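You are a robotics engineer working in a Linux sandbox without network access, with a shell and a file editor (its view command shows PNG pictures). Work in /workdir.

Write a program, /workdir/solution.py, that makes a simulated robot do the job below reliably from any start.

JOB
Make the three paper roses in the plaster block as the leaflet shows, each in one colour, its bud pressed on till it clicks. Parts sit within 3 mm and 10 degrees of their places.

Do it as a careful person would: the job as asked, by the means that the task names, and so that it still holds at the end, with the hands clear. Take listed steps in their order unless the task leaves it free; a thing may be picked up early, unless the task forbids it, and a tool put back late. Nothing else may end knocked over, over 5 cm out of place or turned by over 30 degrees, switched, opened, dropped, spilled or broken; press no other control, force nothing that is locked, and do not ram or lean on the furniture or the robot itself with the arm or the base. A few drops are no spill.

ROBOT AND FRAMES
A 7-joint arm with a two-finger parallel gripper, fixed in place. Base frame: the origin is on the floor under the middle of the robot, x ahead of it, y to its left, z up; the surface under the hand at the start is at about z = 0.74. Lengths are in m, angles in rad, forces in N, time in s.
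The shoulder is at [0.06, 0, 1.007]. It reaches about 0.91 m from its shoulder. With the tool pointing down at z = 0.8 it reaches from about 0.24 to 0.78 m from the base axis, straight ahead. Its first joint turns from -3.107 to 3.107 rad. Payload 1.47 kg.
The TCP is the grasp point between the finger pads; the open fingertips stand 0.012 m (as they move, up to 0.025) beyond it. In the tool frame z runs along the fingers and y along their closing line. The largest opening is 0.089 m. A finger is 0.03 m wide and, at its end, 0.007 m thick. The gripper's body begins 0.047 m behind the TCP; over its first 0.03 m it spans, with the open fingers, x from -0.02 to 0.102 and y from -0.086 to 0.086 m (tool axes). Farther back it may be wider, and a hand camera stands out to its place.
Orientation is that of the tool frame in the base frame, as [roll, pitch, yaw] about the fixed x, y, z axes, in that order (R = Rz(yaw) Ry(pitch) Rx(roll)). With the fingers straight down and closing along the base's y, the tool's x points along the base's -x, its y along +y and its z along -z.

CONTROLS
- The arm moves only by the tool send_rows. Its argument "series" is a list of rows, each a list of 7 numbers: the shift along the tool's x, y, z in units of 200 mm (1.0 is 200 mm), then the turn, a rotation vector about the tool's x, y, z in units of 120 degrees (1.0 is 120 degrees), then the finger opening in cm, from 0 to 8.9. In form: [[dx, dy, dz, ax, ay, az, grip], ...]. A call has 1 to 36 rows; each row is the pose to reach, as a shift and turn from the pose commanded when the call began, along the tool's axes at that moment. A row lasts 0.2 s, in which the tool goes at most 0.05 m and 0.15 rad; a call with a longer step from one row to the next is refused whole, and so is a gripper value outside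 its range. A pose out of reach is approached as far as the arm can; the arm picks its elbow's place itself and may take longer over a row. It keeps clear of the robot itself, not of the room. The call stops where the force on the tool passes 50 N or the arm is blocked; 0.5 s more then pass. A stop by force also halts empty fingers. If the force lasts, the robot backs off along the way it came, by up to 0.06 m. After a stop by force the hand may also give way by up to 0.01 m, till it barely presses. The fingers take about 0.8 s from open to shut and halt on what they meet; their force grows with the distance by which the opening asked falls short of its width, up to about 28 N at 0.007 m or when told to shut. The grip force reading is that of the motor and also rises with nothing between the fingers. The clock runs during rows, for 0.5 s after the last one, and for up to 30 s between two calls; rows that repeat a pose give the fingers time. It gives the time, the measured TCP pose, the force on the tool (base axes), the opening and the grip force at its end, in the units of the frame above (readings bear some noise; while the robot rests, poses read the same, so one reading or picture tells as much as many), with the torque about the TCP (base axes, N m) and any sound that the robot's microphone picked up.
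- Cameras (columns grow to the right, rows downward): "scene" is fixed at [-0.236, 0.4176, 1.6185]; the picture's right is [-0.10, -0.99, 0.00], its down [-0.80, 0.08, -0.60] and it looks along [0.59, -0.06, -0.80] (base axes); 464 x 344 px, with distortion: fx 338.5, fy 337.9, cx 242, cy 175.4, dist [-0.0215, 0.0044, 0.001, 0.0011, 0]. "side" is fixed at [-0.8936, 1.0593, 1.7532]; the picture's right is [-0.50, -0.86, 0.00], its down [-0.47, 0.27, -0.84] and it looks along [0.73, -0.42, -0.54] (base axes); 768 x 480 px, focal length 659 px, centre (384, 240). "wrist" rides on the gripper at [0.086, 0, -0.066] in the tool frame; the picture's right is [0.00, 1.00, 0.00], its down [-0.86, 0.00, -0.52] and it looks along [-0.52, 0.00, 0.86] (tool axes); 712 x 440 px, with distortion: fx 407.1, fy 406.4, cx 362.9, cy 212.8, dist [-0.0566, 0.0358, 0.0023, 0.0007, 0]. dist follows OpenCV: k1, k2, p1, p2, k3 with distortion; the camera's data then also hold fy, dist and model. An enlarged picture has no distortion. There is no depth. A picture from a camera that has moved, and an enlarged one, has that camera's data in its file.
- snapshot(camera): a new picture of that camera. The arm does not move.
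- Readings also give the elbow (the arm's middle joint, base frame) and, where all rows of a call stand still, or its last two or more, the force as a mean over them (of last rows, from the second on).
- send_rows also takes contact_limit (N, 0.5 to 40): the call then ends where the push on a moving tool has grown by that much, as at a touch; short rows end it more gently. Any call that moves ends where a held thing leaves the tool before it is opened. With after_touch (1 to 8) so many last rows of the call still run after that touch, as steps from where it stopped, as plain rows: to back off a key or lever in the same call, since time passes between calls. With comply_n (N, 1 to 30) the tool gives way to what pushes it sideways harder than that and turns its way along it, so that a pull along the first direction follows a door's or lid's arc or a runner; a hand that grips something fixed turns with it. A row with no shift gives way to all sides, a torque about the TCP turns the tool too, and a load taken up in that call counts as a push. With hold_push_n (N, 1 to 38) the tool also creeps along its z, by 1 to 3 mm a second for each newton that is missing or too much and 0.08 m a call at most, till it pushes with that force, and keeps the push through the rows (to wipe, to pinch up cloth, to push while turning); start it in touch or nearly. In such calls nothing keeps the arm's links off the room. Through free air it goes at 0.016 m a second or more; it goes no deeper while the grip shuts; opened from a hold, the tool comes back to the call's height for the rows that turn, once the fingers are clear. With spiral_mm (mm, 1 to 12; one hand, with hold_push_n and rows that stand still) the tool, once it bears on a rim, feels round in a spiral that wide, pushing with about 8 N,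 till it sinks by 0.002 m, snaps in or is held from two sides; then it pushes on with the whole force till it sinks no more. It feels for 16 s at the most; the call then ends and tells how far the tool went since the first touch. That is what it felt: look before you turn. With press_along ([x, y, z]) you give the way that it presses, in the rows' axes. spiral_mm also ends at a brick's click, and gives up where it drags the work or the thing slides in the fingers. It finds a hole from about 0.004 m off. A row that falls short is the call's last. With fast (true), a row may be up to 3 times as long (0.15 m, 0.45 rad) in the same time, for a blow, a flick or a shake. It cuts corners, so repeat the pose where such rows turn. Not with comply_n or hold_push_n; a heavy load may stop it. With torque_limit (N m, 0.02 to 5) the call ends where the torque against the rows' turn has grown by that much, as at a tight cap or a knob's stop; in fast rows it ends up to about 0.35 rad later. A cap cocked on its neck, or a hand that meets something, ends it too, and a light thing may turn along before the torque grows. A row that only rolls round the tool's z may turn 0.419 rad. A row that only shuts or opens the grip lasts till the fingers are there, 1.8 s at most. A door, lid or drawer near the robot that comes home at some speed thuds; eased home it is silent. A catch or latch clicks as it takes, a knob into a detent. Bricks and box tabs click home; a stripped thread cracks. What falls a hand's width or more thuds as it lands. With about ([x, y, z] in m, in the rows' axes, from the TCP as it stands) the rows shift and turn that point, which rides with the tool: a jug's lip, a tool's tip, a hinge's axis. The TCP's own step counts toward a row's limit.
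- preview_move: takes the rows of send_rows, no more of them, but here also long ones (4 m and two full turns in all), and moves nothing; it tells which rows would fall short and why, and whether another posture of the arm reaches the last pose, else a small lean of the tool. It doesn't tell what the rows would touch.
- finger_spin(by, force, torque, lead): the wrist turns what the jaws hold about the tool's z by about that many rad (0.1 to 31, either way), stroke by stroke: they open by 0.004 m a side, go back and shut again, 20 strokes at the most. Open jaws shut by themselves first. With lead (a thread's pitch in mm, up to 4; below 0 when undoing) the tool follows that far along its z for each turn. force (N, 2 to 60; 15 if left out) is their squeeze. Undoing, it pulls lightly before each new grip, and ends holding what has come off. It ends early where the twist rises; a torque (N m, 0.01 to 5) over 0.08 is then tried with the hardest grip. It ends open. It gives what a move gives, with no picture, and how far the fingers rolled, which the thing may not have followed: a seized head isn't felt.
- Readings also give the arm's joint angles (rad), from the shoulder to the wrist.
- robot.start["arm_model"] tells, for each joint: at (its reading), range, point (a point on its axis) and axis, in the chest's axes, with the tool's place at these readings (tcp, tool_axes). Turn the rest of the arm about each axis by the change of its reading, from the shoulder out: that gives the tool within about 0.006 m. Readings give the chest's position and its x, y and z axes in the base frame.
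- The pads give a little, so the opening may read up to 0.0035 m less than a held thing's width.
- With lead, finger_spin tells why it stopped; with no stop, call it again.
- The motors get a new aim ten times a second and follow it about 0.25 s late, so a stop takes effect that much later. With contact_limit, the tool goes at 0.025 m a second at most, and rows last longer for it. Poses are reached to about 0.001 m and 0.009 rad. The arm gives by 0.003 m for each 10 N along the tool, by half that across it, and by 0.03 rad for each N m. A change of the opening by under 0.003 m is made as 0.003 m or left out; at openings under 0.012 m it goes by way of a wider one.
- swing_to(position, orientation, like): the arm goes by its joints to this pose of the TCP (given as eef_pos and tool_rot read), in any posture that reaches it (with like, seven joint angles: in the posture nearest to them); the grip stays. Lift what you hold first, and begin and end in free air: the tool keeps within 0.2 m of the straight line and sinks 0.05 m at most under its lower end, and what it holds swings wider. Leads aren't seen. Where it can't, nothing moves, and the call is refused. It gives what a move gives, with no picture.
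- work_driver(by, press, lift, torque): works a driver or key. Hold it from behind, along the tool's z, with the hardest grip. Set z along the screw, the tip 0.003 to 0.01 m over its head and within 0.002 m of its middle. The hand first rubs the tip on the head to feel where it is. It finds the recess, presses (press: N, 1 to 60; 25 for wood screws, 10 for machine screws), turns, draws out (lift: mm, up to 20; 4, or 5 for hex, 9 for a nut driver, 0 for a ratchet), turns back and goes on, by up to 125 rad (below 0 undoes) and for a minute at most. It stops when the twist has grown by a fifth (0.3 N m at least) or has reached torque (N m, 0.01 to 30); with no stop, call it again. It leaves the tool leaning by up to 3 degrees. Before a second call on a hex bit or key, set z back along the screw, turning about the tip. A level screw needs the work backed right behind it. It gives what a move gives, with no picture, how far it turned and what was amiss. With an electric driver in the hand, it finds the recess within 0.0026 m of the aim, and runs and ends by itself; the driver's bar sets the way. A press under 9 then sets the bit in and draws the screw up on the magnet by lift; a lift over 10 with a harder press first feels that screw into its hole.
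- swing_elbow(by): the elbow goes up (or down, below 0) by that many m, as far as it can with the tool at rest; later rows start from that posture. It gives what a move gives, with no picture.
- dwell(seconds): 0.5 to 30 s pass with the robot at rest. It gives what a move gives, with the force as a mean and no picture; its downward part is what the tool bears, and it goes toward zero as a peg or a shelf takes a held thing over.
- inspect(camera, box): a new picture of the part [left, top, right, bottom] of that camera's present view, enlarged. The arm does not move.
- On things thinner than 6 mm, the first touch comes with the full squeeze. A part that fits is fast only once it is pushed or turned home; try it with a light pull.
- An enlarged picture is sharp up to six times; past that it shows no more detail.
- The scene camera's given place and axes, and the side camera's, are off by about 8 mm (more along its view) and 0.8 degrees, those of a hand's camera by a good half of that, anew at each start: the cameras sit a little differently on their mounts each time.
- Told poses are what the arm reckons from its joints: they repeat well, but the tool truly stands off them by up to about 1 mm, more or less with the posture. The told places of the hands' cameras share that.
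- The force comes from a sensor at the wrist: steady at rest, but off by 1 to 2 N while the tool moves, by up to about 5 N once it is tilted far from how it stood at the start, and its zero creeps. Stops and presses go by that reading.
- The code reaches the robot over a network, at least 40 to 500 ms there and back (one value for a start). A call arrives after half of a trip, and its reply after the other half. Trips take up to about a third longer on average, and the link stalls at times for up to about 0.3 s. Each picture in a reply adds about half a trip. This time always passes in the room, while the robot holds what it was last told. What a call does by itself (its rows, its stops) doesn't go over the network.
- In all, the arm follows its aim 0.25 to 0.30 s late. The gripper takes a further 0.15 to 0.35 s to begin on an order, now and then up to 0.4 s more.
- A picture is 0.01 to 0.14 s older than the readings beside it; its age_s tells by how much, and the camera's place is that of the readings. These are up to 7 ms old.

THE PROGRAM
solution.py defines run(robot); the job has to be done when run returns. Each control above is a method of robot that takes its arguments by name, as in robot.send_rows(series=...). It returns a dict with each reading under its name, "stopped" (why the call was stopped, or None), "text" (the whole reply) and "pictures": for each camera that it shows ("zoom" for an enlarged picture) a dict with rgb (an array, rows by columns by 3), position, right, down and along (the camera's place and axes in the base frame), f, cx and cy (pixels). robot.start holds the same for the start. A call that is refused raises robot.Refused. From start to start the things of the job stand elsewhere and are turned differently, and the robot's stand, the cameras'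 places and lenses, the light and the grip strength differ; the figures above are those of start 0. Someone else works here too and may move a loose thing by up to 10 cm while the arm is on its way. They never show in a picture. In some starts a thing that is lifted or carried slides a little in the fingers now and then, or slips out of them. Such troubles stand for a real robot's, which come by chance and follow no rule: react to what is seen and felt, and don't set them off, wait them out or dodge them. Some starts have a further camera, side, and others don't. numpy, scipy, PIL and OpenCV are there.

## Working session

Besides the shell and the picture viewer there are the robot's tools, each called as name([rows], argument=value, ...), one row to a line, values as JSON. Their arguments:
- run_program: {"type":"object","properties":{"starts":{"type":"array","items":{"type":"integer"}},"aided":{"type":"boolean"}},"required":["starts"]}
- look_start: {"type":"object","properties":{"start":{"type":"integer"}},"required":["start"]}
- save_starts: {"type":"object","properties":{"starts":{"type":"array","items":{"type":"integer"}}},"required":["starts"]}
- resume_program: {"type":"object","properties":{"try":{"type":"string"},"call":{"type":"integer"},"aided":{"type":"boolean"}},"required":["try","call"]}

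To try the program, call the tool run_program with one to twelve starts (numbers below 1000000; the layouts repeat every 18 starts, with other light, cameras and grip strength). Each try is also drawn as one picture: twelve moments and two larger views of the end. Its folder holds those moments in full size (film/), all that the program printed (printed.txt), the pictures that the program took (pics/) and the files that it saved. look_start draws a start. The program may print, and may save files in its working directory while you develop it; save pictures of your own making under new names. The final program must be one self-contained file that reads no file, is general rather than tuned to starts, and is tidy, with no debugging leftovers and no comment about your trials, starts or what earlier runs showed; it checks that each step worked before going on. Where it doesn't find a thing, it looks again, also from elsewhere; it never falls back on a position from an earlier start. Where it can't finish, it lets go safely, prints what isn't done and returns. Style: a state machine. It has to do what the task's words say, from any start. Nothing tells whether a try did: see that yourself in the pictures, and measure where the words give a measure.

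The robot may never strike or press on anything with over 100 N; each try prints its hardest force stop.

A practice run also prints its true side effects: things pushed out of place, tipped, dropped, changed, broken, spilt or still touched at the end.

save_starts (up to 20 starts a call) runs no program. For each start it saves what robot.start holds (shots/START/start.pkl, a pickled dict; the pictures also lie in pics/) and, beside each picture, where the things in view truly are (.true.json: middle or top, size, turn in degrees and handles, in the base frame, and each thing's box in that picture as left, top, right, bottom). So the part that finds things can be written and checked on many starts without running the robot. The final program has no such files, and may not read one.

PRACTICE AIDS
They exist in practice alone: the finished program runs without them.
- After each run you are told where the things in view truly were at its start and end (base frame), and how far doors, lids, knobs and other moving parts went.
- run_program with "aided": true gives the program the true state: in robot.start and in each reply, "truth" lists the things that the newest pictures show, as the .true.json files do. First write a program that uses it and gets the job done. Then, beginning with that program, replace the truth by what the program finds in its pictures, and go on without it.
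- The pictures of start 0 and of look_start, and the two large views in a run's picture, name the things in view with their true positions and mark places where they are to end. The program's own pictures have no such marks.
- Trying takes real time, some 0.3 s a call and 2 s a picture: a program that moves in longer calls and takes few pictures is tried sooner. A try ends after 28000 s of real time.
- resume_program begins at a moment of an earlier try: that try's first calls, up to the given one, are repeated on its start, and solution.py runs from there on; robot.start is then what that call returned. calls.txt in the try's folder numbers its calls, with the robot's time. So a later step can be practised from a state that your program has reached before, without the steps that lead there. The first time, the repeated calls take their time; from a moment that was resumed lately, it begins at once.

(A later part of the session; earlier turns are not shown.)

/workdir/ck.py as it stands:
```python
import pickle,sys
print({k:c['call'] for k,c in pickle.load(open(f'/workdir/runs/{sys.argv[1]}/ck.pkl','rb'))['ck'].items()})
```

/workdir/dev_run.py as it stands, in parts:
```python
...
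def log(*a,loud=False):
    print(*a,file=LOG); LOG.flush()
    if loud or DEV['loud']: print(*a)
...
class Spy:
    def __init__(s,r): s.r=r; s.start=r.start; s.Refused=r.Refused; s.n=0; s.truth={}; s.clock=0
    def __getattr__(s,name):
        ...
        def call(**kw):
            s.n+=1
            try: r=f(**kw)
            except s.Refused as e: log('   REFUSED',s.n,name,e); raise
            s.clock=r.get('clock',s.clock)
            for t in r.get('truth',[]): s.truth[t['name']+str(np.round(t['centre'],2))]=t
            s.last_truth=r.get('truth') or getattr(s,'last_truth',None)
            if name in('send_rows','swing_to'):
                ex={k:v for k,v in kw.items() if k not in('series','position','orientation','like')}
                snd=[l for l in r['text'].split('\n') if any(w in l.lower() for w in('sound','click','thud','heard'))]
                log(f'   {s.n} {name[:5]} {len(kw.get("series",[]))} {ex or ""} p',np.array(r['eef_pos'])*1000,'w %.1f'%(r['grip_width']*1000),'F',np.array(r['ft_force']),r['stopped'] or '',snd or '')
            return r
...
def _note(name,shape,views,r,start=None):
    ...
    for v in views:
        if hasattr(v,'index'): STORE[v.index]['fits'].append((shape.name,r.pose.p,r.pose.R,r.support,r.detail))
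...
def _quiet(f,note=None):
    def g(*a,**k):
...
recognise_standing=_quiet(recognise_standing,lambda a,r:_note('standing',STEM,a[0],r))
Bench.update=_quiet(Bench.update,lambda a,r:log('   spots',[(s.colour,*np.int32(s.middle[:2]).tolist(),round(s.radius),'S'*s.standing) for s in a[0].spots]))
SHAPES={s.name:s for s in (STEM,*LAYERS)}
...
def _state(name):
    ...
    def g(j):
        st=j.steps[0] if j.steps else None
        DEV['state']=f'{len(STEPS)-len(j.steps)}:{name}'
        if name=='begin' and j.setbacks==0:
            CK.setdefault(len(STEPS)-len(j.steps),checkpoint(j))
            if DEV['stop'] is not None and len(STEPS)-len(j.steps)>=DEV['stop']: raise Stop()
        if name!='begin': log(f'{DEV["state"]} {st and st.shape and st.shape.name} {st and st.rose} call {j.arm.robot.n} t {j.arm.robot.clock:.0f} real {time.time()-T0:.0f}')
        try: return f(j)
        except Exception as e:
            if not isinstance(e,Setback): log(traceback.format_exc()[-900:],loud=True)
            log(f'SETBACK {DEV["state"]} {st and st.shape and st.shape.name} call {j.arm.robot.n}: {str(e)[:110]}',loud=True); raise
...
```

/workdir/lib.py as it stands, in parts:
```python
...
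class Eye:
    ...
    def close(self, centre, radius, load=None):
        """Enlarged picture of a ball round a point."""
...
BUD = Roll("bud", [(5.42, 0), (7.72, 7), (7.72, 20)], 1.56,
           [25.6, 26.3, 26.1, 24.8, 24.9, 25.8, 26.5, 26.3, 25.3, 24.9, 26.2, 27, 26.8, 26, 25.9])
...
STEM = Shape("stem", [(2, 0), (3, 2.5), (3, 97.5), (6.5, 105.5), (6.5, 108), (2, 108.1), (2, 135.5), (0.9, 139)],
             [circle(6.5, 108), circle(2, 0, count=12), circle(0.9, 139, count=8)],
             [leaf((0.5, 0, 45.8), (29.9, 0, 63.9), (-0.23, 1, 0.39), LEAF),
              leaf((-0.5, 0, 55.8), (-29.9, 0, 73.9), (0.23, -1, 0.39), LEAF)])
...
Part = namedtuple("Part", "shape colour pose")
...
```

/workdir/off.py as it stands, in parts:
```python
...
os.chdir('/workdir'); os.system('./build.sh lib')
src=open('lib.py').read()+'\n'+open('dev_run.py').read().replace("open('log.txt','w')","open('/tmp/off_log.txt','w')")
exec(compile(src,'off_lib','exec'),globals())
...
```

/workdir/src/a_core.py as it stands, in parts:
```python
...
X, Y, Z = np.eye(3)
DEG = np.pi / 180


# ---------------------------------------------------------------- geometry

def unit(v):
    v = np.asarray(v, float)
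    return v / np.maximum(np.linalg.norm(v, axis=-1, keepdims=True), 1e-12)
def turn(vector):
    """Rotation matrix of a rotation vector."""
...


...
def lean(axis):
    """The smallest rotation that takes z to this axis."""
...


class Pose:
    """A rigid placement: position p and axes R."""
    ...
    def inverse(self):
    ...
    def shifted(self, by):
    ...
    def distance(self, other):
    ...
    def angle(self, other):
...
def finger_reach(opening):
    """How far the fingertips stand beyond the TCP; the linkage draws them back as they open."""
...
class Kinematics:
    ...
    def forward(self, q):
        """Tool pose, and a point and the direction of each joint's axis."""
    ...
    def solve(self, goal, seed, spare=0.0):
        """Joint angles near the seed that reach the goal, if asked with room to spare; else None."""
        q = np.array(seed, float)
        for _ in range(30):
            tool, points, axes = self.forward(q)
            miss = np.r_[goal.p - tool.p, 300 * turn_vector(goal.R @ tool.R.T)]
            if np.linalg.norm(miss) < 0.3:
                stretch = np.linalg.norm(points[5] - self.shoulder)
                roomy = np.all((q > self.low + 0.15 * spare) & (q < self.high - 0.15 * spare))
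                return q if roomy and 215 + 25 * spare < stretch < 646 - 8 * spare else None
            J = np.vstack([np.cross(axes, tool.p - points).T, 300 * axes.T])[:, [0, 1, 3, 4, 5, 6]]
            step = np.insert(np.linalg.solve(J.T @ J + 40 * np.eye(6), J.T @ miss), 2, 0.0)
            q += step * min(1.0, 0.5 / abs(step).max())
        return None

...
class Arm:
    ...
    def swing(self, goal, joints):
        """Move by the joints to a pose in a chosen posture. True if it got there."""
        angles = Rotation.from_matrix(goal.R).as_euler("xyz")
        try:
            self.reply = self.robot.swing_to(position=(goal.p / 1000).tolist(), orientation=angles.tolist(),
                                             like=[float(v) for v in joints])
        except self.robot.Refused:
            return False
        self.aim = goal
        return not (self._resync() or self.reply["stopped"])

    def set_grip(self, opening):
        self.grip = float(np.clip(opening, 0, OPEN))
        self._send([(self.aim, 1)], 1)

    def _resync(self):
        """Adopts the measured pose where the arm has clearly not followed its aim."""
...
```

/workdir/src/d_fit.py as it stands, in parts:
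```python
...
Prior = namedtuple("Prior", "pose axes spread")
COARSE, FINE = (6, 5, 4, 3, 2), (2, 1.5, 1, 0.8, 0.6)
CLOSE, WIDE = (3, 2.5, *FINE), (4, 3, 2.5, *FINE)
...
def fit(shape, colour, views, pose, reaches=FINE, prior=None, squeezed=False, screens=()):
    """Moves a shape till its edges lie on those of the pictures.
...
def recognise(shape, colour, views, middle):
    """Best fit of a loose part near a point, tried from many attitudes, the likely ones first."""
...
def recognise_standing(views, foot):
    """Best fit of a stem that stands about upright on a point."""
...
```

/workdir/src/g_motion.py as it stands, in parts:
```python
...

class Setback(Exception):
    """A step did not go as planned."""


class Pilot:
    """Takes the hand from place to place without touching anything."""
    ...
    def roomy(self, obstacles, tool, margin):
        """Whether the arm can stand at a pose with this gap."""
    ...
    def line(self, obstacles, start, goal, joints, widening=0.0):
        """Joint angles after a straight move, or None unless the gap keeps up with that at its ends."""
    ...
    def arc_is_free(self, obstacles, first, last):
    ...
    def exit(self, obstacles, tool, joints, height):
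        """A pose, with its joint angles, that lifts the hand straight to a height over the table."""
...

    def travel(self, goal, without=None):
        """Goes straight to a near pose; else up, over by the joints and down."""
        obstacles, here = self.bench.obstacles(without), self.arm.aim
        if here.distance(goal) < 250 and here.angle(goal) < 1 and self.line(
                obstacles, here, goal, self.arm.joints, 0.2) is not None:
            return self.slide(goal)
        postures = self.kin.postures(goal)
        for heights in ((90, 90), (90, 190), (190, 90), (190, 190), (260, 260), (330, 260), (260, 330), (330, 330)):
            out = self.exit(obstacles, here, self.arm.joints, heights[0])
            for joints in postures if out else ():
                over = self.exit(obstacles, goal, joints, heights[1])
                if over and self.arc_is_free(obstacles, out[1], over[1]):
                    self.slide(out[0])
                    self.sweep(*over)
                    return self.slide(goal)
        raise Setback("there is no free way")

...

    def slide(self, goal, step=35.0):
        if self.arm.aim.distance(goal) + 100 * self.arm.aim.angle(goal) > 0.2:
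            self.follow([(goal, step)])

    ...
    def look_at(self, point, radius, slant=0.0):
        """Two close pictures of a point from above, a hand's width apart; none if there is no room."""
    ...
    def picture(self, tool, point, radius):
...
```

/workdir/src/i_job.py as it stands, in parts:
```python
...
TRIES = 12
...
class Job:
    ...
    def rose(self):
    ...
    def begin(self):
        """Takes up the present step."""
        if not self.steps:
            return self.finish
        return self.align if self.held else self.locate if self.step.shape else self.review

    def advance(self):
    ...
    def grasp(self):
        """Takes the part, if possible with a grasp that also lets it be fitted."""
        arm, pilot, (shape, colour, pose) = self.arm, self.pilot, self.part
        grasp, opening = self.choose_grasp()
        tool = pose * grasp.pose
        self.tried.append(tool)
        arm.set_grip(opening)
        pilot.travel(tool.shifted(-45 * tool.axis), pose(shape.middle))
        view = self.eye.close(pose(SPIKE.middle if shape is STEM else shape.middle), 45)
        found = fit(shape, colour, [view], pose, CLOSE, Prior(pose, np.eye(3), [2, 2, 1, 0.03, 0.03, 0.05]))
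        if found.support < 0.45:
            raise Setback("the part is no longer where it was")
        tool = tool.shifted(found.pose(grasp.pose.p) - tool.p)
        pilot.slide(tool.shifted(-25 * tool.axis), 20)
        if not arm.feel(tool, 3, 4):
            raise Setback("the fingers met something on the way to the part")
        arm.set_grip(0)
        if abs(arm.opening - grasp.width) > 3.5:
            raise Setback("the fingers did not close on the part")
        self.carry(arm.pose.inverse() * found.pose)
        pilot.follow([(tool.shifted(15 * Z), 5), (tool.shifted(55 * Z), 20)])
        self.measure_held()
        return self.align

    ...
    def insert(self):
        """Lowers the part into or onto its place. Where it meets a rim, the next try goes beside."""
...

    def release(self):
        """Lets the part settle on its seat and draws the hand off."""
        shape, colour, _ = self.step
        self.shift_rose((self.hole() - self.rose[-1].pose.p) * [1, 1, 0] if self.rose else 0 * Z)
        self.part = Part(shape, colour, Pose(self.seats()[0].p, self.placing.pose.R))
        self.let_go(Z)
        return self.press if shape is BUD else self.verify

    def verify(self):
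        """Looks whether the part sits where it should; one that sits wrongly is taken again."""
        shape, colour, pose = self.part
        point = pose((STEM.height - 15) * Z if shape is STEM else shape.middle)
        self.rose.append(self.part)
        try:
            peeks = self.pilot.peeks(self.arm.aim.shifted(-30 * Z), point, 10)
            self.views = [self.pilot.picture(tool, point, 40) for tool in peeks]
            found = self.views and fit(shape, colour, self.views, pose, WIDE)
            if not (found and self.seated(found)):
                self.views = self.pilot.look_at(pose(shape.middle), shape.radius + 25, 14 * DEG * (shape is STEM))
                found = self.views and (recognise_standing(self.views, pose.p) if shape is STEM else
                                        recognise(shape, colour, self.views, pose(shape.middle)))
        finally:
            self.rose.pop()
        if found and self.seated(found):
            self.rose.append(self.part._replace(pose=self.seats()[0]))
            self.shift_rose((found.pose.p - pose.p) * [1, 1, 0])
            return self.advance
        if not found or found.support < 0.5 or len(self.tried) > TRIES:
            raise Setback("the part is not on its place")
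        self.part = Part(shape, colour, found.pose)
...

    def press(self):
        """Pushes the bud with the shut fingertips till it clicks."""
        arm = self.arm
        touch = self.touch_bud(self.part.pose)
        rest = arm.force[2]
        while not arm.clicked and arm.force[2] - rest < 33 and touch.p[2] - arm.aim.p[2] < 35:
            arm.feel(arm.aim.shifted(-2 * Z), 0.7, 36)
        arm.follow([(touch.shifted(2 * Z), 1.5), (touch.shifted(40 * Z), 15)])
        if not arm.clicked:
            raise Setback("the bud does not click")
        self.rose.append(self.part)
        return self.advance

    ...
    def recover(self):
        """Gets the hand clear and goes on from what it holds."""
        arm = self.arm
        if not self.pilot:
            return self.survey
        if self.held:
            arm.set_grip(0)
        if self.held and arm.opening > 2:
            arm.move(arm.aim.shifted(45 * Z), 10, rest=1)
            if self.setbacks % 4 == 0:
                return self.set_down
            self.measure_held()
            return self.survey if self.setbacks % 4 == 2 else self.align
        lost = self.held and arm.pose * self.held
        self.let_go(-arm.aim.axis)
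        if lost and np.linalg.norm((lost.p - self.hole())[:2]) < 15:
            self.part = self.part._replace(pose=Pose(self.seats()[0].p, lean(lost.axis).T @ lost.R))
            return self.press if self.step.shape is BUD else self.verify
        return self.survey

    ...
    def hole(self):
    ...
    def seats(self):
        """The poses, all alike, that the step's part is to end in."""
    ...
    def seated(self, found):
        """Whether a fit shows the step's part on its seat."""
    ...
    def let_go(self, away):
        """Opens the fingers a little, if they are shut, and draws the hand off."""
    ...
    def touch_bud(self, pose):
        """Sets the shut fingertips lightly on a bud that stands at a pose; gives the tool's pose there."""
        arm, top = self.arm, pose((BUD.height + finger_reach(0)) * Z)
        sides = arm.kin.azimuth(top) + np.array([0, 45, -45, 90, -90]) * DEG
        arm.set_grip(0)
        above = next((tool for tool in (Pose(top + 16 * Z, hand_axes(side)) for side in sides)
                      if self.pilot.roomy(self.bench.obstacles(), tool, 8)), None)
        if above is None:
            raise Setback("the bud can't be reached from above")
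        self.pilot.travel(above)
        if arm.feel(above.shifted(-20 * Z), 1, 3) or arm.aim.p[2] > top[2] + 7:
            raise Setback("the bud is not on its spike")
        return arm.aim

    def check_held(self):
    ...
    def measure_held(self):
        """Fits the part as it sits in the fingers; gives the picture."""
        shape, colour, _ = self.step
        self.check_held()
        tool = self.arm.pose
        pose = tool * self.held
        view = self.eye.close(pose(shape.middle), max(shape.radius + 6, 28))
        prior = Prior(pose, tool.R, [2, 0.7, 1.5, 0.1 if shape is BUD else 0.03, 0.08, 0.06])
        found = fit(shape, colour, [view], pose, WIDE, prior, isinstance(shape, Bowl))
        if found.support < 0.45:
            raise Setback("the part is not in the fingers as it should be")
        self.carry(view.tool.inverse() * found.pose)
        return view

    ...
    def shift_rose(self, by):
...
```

View /workdir/runs/018_start7/film.png

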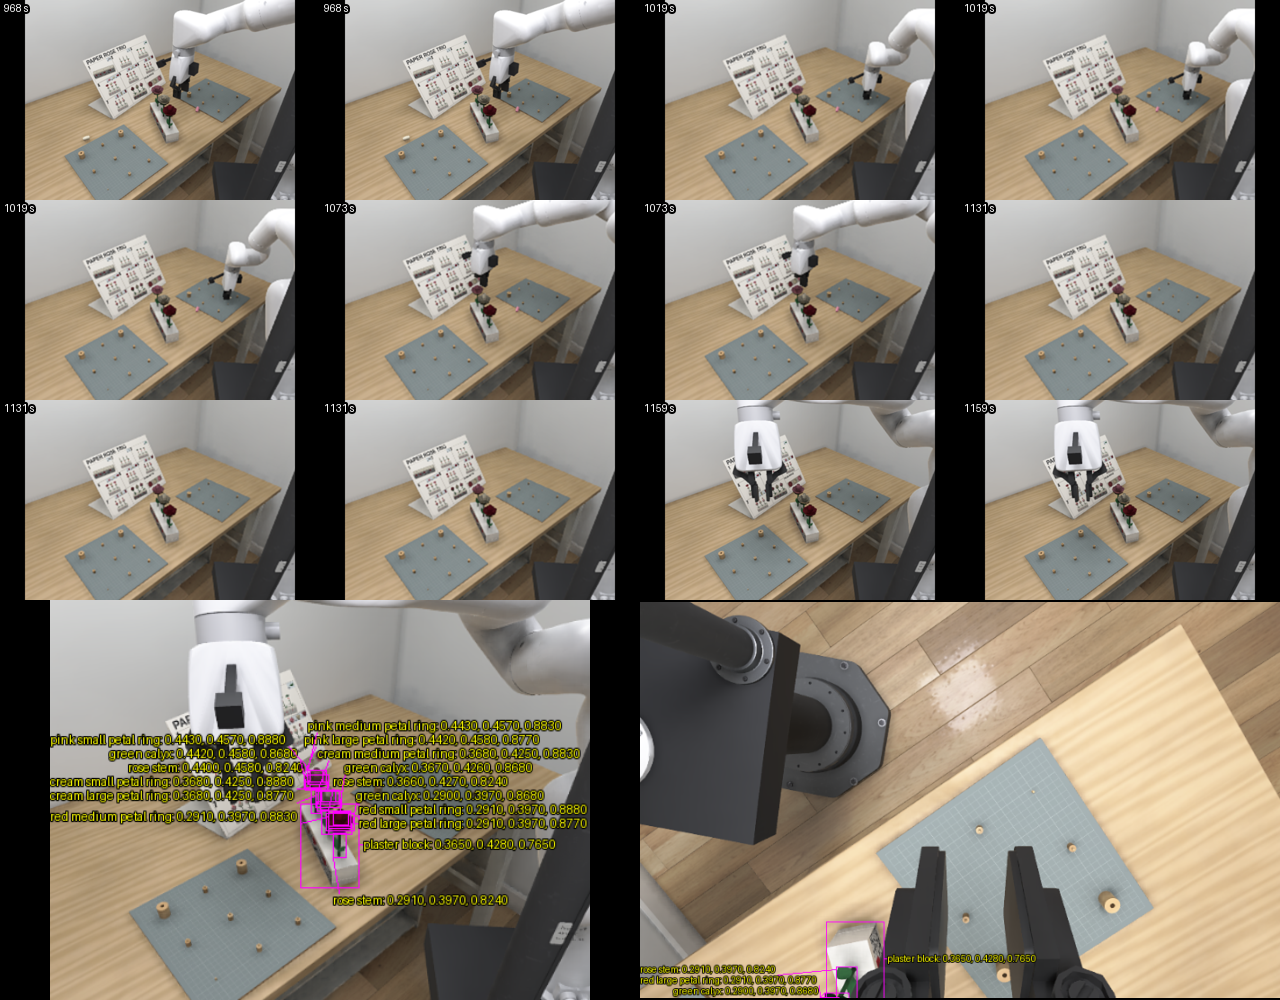

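```bash
cd /workdir && sed -i 's/s.r=r; s.start=r.start;/s.r=r; s.last_truth=None; s.start=r.start;/' dev_run.py && python3 - <<'E'
s=open('dev_run.py').read()
s=s.replace("r['stopped'] or '',snd or '')","r['stopped'] or '',snd or '',*(['q',np.array(r['joint angles']),'want',np.array(kw['like']),np.array(kw['position'])*1000] if name=='swing_to' else []))")
s=s.replace("log('   REFUSED',s.n,name,e); raise","log('   REFUSED',s.n,name,e,*([np.array(kw['like']),np.array(kw['position'])*1000,'from',s.q] if 'like' in kw else [])); raise")
s=s.replace("            s.clock=r.get('clock',s.clock)\n","            s.clock=r.get('clock',s.clock); s.q=np.array(r['joint angles']) if 'joint angles' in r else s.q\n").replace("s.last_truth=None;","s.last_truth=s.q=None;")
open('dev_run.py','w').write(s)
E
cat > solution.py <<'E'
def run(robot):
    s=robot.start
    print(s['joint angles'],s['eef_pos'],s['tool_rot'],s['elbow'])
E
grep -n "^ *780\|SETBACK 17:press" runs/018_start7/log.txt | cut -c1-600; sed -n '/^77[89]\|^78[01]/p' runs/018_start7/calls.txt
```

```text
148:   780 swing 0  p [402.7 525.5 888.8] w 8.7 F [-2.5 -0.6  0.7] the force on the tool passed its limit at 65 N (the readings are from after the stop); the commanded pose is now the measured one 
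149:SETBACK 17:press bud call 780: the force on the tool passed its limit at 65 N (the readings are from after the stop); the commanded pose is n
778 1117.9 s send_rows
779 1119.4 s swing_to
780 1121.1 s send_rows
781 1123.0 s send_rows
```

resume_program(try="018_start7", call=779)

```text
start 7: the program ran to its end; ended at 1120 s after 0 calls; force stops 1, the hardest at 63 N; side effects: none; picture: runs/019_start7/film.png
truly, at the start (base frame, m): plaster block middle [0.365, 0.428, 0.765], turned -157.0 degrees; rose stem middle [0.143, 0.729, 0.815], turned -44.0 degrees; green calyx middle [0.142, 0.598, 0.763], turned -44.0 degrees; red large petal ring middle [0.218, 0.516, 0.758], turned 133.0 degrees; red medium petal ring middle [0.579, 0.166, 0.757], turned -61.0 degrees; red small petal ring middle [0.13, 0.39, 0.752], turned -80.0 degrees; rose stem middle [0.273, 0.604, 0.815], turned -44.0 degrees; green calyx middle [0.141, 0.467, 0.763], turned -44.0 degrees; cream large petal ring middle [0.208, 0.666, 0.767], turned -44.0 degrees; cream medium petal ring middle [0.448, 0.127, 0.756], turned 171.0 degrees; cream small petal ring middle [0.587, 0.369, 0.756], turned 143.0 degrees; rose stem middle [0.595, 0.304, 0.815], turned -41.0 degrees; green calyx middle [0.731, 0.186, 0.763], turned -41.0 degrees; pink large petal ring middle [0.532, 0.232, 0.767], turned -41.0 degrees; pink medium petal ring middle [0.153, 0.807, 0.753], turned 141.0 degrees; pink small petal ring middle [0.646, 0.079, 0.756], turned -33.0 degrees
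truly, at the end (base frame, m): plaster block middle [0.365, 0.428, 0.765], turned -157.0 degrees; rose stem middle [0.439, 0.457, 0.825], turned 21.0 degrees; green calyx middle [0.29, 0.397, 0.868], turned 83.0 degrees; red large petal ring middle [0.291, 0.397, 0.877], turned 53.0 degrees; red medium petal ring middle [0.291, 0.397, 0.883], turned -96.0 degrees; red small petal ring middle [0.291, 0.397, 0.888], turned -127.0 degrees; rose stem middle [0.366, 0.427, 0.824], turned 23.0 degrees; green calyx middle [0.367, 0.426, 0.868], turned 143.0 degrees; cream large petal ring middle [0.368, 0.425, 0.877], turned -68.0 degrees; cream medium petal ring middle [0.368, 0.425, 0.883], turned -97.0 degrees; cream small petal ring middle [0.368, 0.425, 0.888], turned 172.0 degrees; rose stem middle [0.291, 0.397, 0.824], turned 23.0 degrees; green calyx middle [0.439, 0.456, 0.868], turned 81.0 degrees; pink large petal ring middle [0.439, 0.456, 0.877], turned -69.0 degrees; pink medium petal ring middle [0.439, 0.456, 0.883], turned 21.0 degrees; pink small petal ring middle [0.439, 0.456, 0.888], turned -7.0 degrees
[-0.208, 0.904, 1.201, 1.993, -0.234, 0.326, -0.585] [0.4054, 0.5264, 0.8958] [-2.749, -0.746, 1.267] [0.307, -0.002, 1.173]
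```

```bash
cd /workdir && python3 - <<'E'
s=open('dev_run.py').read()
s=s.replace("except s.Refused as e: log(","except s.Refused as e: s.n-=1; log(")
open('dev_run.py','w').write(s)
E
```

```text
(no output)
```

resume_program(try="018_start7", call=778)

```text
start 7: the program ran to its end; ended at 1118 s after 0 calls; force stops 0; side effects: none; picture: runs/020_start7/film.png
truly, at the start (base frame, m): plaster block middle [0.365, 0.428, 0.765], turned -157.0 degrees; rose stem middle [0.143, 0.729, 0.815], turned -44.0 degrees; green calyx middle [0.142, 0.598, 0.763], turned -44.0 degrees; red large petal ring middle [0.218, 0.516, 0.758], turned 133.0 degrees; red medium petal ring middle [0.579, 0.166, 0.757], turned -61.0 degrees; red small petal ring middle [0.13, 0.39, 0.752], turned -80.0 degrees; rose stem middle [0.273, 0.604, 0.815], turned -44.0 degrees; green calyx middle [0.141, 0.467, 0.763], turned -44.0 degrees; cream large petal ring middle [0.208, 0.666, 0.767], turned -44.0 degrees; cream medium petal ring middle [0.448, 0.127, 0.756], turned 171.0 degrees; cream small petal ring middle [0.587, 0.369, 0.756], turned 143.0 degrees; rose stem middle [0.595, 0.304, 0.815], turned -41.0 degrees; green calyx middle [0.731, 0.186, 0.763], turned -41.0 degrees; pink large petal ring middle [0.532, 0.232, 0.767], turned -41.0 degrees; pink medium petal ring middle [0.153, 0.807, 0.753], turned 141.0 degrees; pink small petal ring middle [0.646, 0.079, 0.756], turned -33.0 degrees
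truly, at the end (base frame, m): plaster block middle [0.365, 0.428, 0.765], turned -157.0 degrees; rose stem middle [0.438, 0.46, 0.824], turned 23.0 degrees; green calyx middle [0.29, 0.397, 0.868], turned 83.0 degrees; red large petal ring middle [0.291, 0.397, 0.877], turned 53.0 degrees; red medium petal ring middle [0.291, 0.397, 0.883], turned -96.0 degrees; red small petal ring middle [0.291, 0.397, 0.888], turned -127.0 degrees; rose stem middle [0.366, 0.427, 0.825], turned 23.0 degrees; green calyx middle [0.367, 0.426, 0.868], turned 143.0 degrees; cream large petal ring middle [0.368, 0.425, 0.877], turned -68.0 degrees; cream medium petal ring middle [0.368, 0.425, 0.883], turned -97.0 degrees; cream small petal ring middle [0.368, 0.425, 0.888], turned 172.0 degrees; rose stem middle [0.291, 0.397, 0.824], turned 23.0 degrees; green calyx middle [0.438, 0.461, 0.868], turned 84.0 degrees; pink large petal ring middle [0.437, 0.461, 0.877], turned -67.0 degrees; pink medium petal ring middle [0.437, 0.462, 0.883], turned 23.0 degrees; pink small petal ring middle [0.437, 0.462, 0.888], turned -6.0 degrees
[-0.731, 1.241, 1.714, 2.353, -0.37, -0.197, -0.859] [0.4357, 0.4415, 1.1374] [2.737, -1.568, 1.878] [0.299, -0.145, 1.109]
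```

```bash
cd /workdir && python3 - <<'E'
p='src/a_core.py'; s=open(p).read()
s=s.replace('''DEG = np.pi / 180

''','''DEG = np.pi / 180


class Setback(Exception):
    """A step did not go as planned."""

''',1)
s=s.replace('''        """Joint angles near the seed that reach the goal, if asked with room to spare; else None."""
        q = np.array(seed, float)
''','''        """Joint angles near the seed that reach the goal, if asked with room to spare; else None."""
        q, damping = np.array(seed, float), np.diag([40, 40, 1e9 if spare else 400, 40, 40, 40, 40])
''')
s=s.replace('''            J = np.vstack([np.cross(axes, tool.p - points).T, 300 * axes.T])[:, [0, 1, 3, 4, 5, 6]]
            step = np.insert(np.linalg.solve(J.T @ J + 40 * np.eye(6), J.T @ miss), 2, 0.0)
''','''            J = np.vstack([np.cross(axes, tool.p - points).T, 300 * axes.T])
            step = np.linalg.solve(J.T @ J + damping, J.T @ miss)
''')
s=s.replace('''        """Move by the joints to a pose in a chosen posture. True if it got there."""''','''        """Move by the joints to a pose in a chosen posture. False if the robot finds no way."""''')
s=s.replace('''        self.aim = goal
        return not (self._resync() or self.reply["stopped"])
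''','''        self.aim = goal
        self._resync()
        if self.reply["stopped"]:
            raise Setback(self.reply["stopped"])
        return True
''')
open(p,'w').write(s)

p='src/g_motion.py'; s=open(p).read()
s=s.replace('''class Setback(Exception):
    """A step did not go as planned."""


''','')
a=s.index("    def travel("); b=s.index("    def slide(")
s=s[:a]+'''    def routes(self, obstacles, goal):
        """Free ways up, over by the joints and down: the poses at both ends of the arc, and its last posture."""
        postures = self.kin.postures(goal)
        for heights in ((90, 90), (90, 190), (190, 90), (190, 190), (260, 260), (330, 260), (260, 330), (330, 330),
                        (420, 420)):
            out = self.exit(obstacles, self.arm.aim, self.arm.joints, heights[0])
            for joints in postures if out else ():
                over = self.exit(obstacles, goal, joints, heights[1])
                if over and self.arc_is_free(obstacles, out[1], over[1]):
                    yield out[0], *over

    def travel(self, goal, without=None):
        """Goes straight to a near pose, else by a route, which is checked anew from each posture on the way."""
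        arm, obstacles, refusals = self.arm, self.bench.obstacles(without), 0
        if (arm.aim.distance(goal) < 250 and arm.aim.angle(goal) < 1
                and self.line(obstacles, arm.aim, goal, arm.joints, 0.2) is not None):
            return self.slide(goal)
        for _ in range(25):
            route = next(itertools.islice(self.routes(obstacles, goal), refusals // 2, None), None)
            if route is None:
                break
            out, over, joints = route
            pieces = int(abs(joints - arm.joints).max() / (0.5 if refusals % 2 else 1.3)) + 1
            posture = arm.joints + (joints - arm.joints) / pieces
            if arm.aim.distance(out) > 3:
                self.slide(out)
            elif not arm.swing(over if pieces == 1 else self.kin.forward(posture)[0], posture):
                refusals += 1
            elif pieces == 1:
                return self.slide(goal)
        raise Setback("there is no free way")

'''+s[b:]
open(p,'w').write(s)

p='src/d_fit.py'; s=open(p).read()
s+='''

def recognise_held(shape, colour, view, pose, opening):
    """Best fit of a part in the fingers. Unless it is plainly as before, it is sought slid and swivelled."""
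    def attempt(start, reaches):
        prior = Prior(start, view.tool.R, [2, 0.7, 1.5, 0.1 if shape is BUD else 0.03, 0.08, 0.06])
        return fit(shape, colour, [view], start, reaches, prior, isinstance(shape, Bowl))

    best = attempt(pose, WIDE)
    if best.support > (0.66 if shape is STEM else 0.78):
        return best
    pads = view.tool * Pose((finger_reach(opening) - 6) * Z)
    swivel = 5 / np.linalg.norm(pose(shape.skin) - pads.p, axis=1).max()
    starts = [pads * Pose([x, 0, z], turn(Y * k * swivel)) * pads.inverse() * pose
              for x, z, k in itertools.product((-6, 0, 6), (-4, 1, 6), range(-4, 5))]
    rough = sorted((attempt(start, COARSE[1:]) for start in starts), key=merit)[-4:] + [best]
    spins = {BUD: range(-60, 61, 15), STEM: (-15, 0, 15)}.get(shape, (-8, 0, 8))
    return max([best] + [attempt(r.pose * Pose(0 * Z, turn(Z * spin * DEG)), CLOSE) for r in rough for spin in spins],
               key=merit)
'''
open(p,'w').write(s)

p='src/i_job.py'; s=open(p).read()
a=s.index("        tool = self.arm.pose\n        pose = tool * self.held"); b=s.index("        if found.support < 0.45:\n            raise Setback(\"the part is not in the fingers")
s=s[:a]+'''        pose = self.arm.pose * self.held
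        view = self.eye.close(pose(shape.middle), max(shape.radius + 8, 28))
        found = recognise_held(shape, colour, view, pose, self.arm.opening)
'''+s[b:]
# a bud that is on its spike is pressed again after a setback
s=s.replace('''        arm = self.arm
        touch = self.touch_bud(self.part.pose)
''','''        arm = self.arm
        touch = self.touch_bud(self.rose[-1].pose)
''')
s=s.replace('''            raise Setback("the bud does not click")
        self.rose.append(self.part)
''','''            raise Setback("the bud does not click")
''')
a=s.index("    def release(self):"); b=s.index("    def press(self):")
s=s[:a]+'''    def release(self):
        """Lets the part settle on its seat and draws the hand off."""
        self.shift_rose((self.hole() - self.rose[-1].pose.p) * [1, 1, 0] if self.rose else 0 * Z)
        self.rose.append(self.part._replace(pose=Pose(self.seats()[0].p, self.placing.pose.R)))
        self.let_go(Z)
        return self.begin

    def verify(self):
        """Looks whether the part sits where it should; one that sits wrongly is taken again."""
        shape, colour, pose = self.rose[-1]
        point = pose((STEM.height - 15) * Z if shape is STEM else shape.middle)
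        peeks = self.pilot.peeks(self.arm.aim.shifted(-30 * Z), point, 10) if self.arm.aim.distance(pose) < 220 else []
        self.views = [self.pilot.picture(tool, point, 40) for tool in peeks]
        found = self.views and fit(shape, colour, self.views, pose, WIDE)
        if not (found and self.seated(found)):
            self.views = self.pilot.look_at(pose(shape.middle), shape.radius + 25, 14 * DEG * (shape is STEM))
            found = self.views and (recognise_standing(self.views, pose.p) if shape is STEM else
                                    recognise(shape, colour, self.views, pose(shape.middle)))
        if found and self.seated(found):
            self.rose[-1] = Part(shape, colour, self.seats()[0])
            self.shift_rose((found.pose.p - pose.p) * [1, 1, 0])
            return self.advance
        self.rose.pop()
        if not found or found.support < 0.5 or len(self.tried) > TRIES:
            raise Setback("the part is not on its place")
        self.part = Part(shape, colour, found.pose)
        return self.grasp

'''+s[b:]
s=s.replace('''        return self.align if self.held else self.locate if self.step.shape else self.review
''','''        if self.step.shape is None:
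            return self.review
        if self.rose and self.rose[-1].shape is self.step.shape:
            return self.press if self.step.shape is BUD else self.verify
        return self.align if self.held else self.locate
''')
s=s.replace('''            self.part = self.part._replace(pose=Pose(self.seats()[0].p, lean(lost.axis).T @ lost.R))
            return self.press if self.step.shape is BUD else self.verify
''','''            self.rose.append(self.part._replace(pose=Pose(self.seats()[0].p, lean(lost.axis).T @ lost.R)))
            return self.begin
''')
s=s.replace('''top[2] + 7:
            raise Setback''','''top[2] + 7:
            if self.step.shape:
                self.rose.pop()
            raise Setback''')
s=s.replace("self.pilot.roomy(self.bench.obstacles(), tool, 8)), None)","self.pilot.roomy(self.bench.obstacles(), tool, 6)), None)")
open(p,'w').write(s)
p='dev_run.py'; s=open(p).read()
s=s.replace("Bench.update=_quiet(","recognise_held=_quiet(recognise_held,lambda a,r:_note('held',a[0],[a[2]],r,a[3]))\nBench.update=_quiet(")
s=s.replace("if name=='begin' and j.setbacks==0:","if name=='begin' and j.setbacks==0 and not j.tried:")
open(p,'w').write(s)
E
python3 ck.py 018_start7; ./mk.sh "DEV['resume']=('018_start7',17); TRIES=2"
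```

```text
{16: 680, 17: 748}
```

resume_program(try="018_start7", call=748)

```text
start 7: the program ran to its end; ended at 1323 s after 165 calls; force stops 0; side effects: none; picture: runs/021_start7/film.png
truly, at the start (base frame, m): plaster block middle [0.365, 0.428, 0.765], turned -157.0 degrees; rose stem middle [0.143, 0.729, 0.815], turned -44.0 degrees; green calyx middle [0.142, 0.598, 0.763], turned -44.0 degrees; red large petal ring middle [0.218, 0.516, 0.758], turned 133.0 degrees; red medium petal ring middle [0.579, 0.166, 0.757], turned -61.0 degrees; red small petal ring middle [0.13, 0.39, 0.752], turned -80.0 degrees; rose stem middle [0.273, 0.604, 0.815], turned -44.0 degrees; green calyx middle [0.141, 0.467, 0.763], turned -44.0 degrees; cream large petal ring middle [0.208, 0.666, 0.767], turned -44.0 degrees; cream medium petal ring middle [0.448, 0.127, 0.756], turned 171.0 degrees; cream small petal ring middle [0.587, 0.369, 0.756], turned 143.0 degrees; rose stem middle [0.595, 0.304, 0.815], turned -41.0 degrees; green calyx middle [0.731, 0.186, 0.763], turned -41.0 degrees; pink large petal ring middle [0.532, 0.232, 0.767], turned -41.0 degrees; pink medium petal ring middle [0.153, 0.807, 0.753], turned 141.0 degrees; pink small petal ring middle [0.646, 0.079, 0.756], turned -33.0 degrees
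truly, at the end (base frame, m): plaster block middle [0.365, 0.428, 0.765], turned -157.0 degrees; rose stem middle [0.438, 0.459, 0.824], turned 23.0 degrees; green calyx middle [0.29, 0.397, 0.868], turned 83.0 degrees; red large petal ring middle [0.291, 0.397, 0.877], turned 53.0 degrees; red medium petal ring middle [0.291, 0.397, 0.883], turned -96.0 degrees; red small petal ring middle [0.291, 0.397, 0.888], turned -127.0 degrees; rose stem middle [0.366, 0.427, 0.825], turned 23.0 degrees; green calyx middle [0.368, 0.427, 0.868], turned 143.0 degrees; cream large petal ring middle [0.369, 0.426, 0.877], turned -68.0 degrees; cream medium petal ring middle [0.369, 0.426, 0.883], turned -97.0 degrees; cream small petal ring middle [0.369, 0.426, 0.888], turned 172.0 degrees; rose stem middle [0.291, 0.397, 0.824], turned 23.0 degrees; green calyx middle [0.438, 0.459, 0.868], turned 84.0 degrees; pink large petal ring middle [0.437, 0.459, 0.877], turned -67.0 degrees; pink medium petal ring middle [0.437, 0.459, 0.883], turned 24.0 degrees; pink small petal ring middle [0.437, 0.459, 0.888], turned -6.0 degrees
SETBACK 17:align bud call 769: the part has shifted in the fingers
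SETBACK 19:review None call 805: the rose is not as it was left
The three roses are made.
END left 0 calls 913 pictures 50 t 1323 real 448 cpu 12
```

```bash
cd /workdir && ls && wc -l src/*.py
```

```text
ba0.py
ba1.py
build.sh
ck.py
dev.py
dev_collect.py
dev_run.py
fits.pkl
he2.npy
kin.py
lg.sh
lib.py
lib_probe.py
look.py
mk.sh
mont.py
off.py
pics
poses_C.npy
poses_L.npy
poses_M.npy
poses_S.npy
runs
shape0.py
shape1.py
shape2.py
shape3.py
shape_C.npy
shape_L.npy
shape_M.npy
shape_S.npy
shots
solution.py
src
start0
sv.py
t_bud.py
t_bud2.py
t_bud3.py
t_cal.py
t_col.py
t_fit.py
t_fit2.py
t_k.py
t_leaf.py
t_leaf2.py
t_mos.py
t_show.py
t_st2.py
t_stem.py
t_sur.py
v
  295 src/a_core.py
  181 src/a_eye.py
  163 src/b_shapes.py
   29 src/c_parts.py
  140 src/d_fit.py
  173 src/e_survey.py
  152 src/f_bench.py
  123 src/g_motion.py
  133 src/h_grasp.py
  490 src/i_job.py
 1879 total
```

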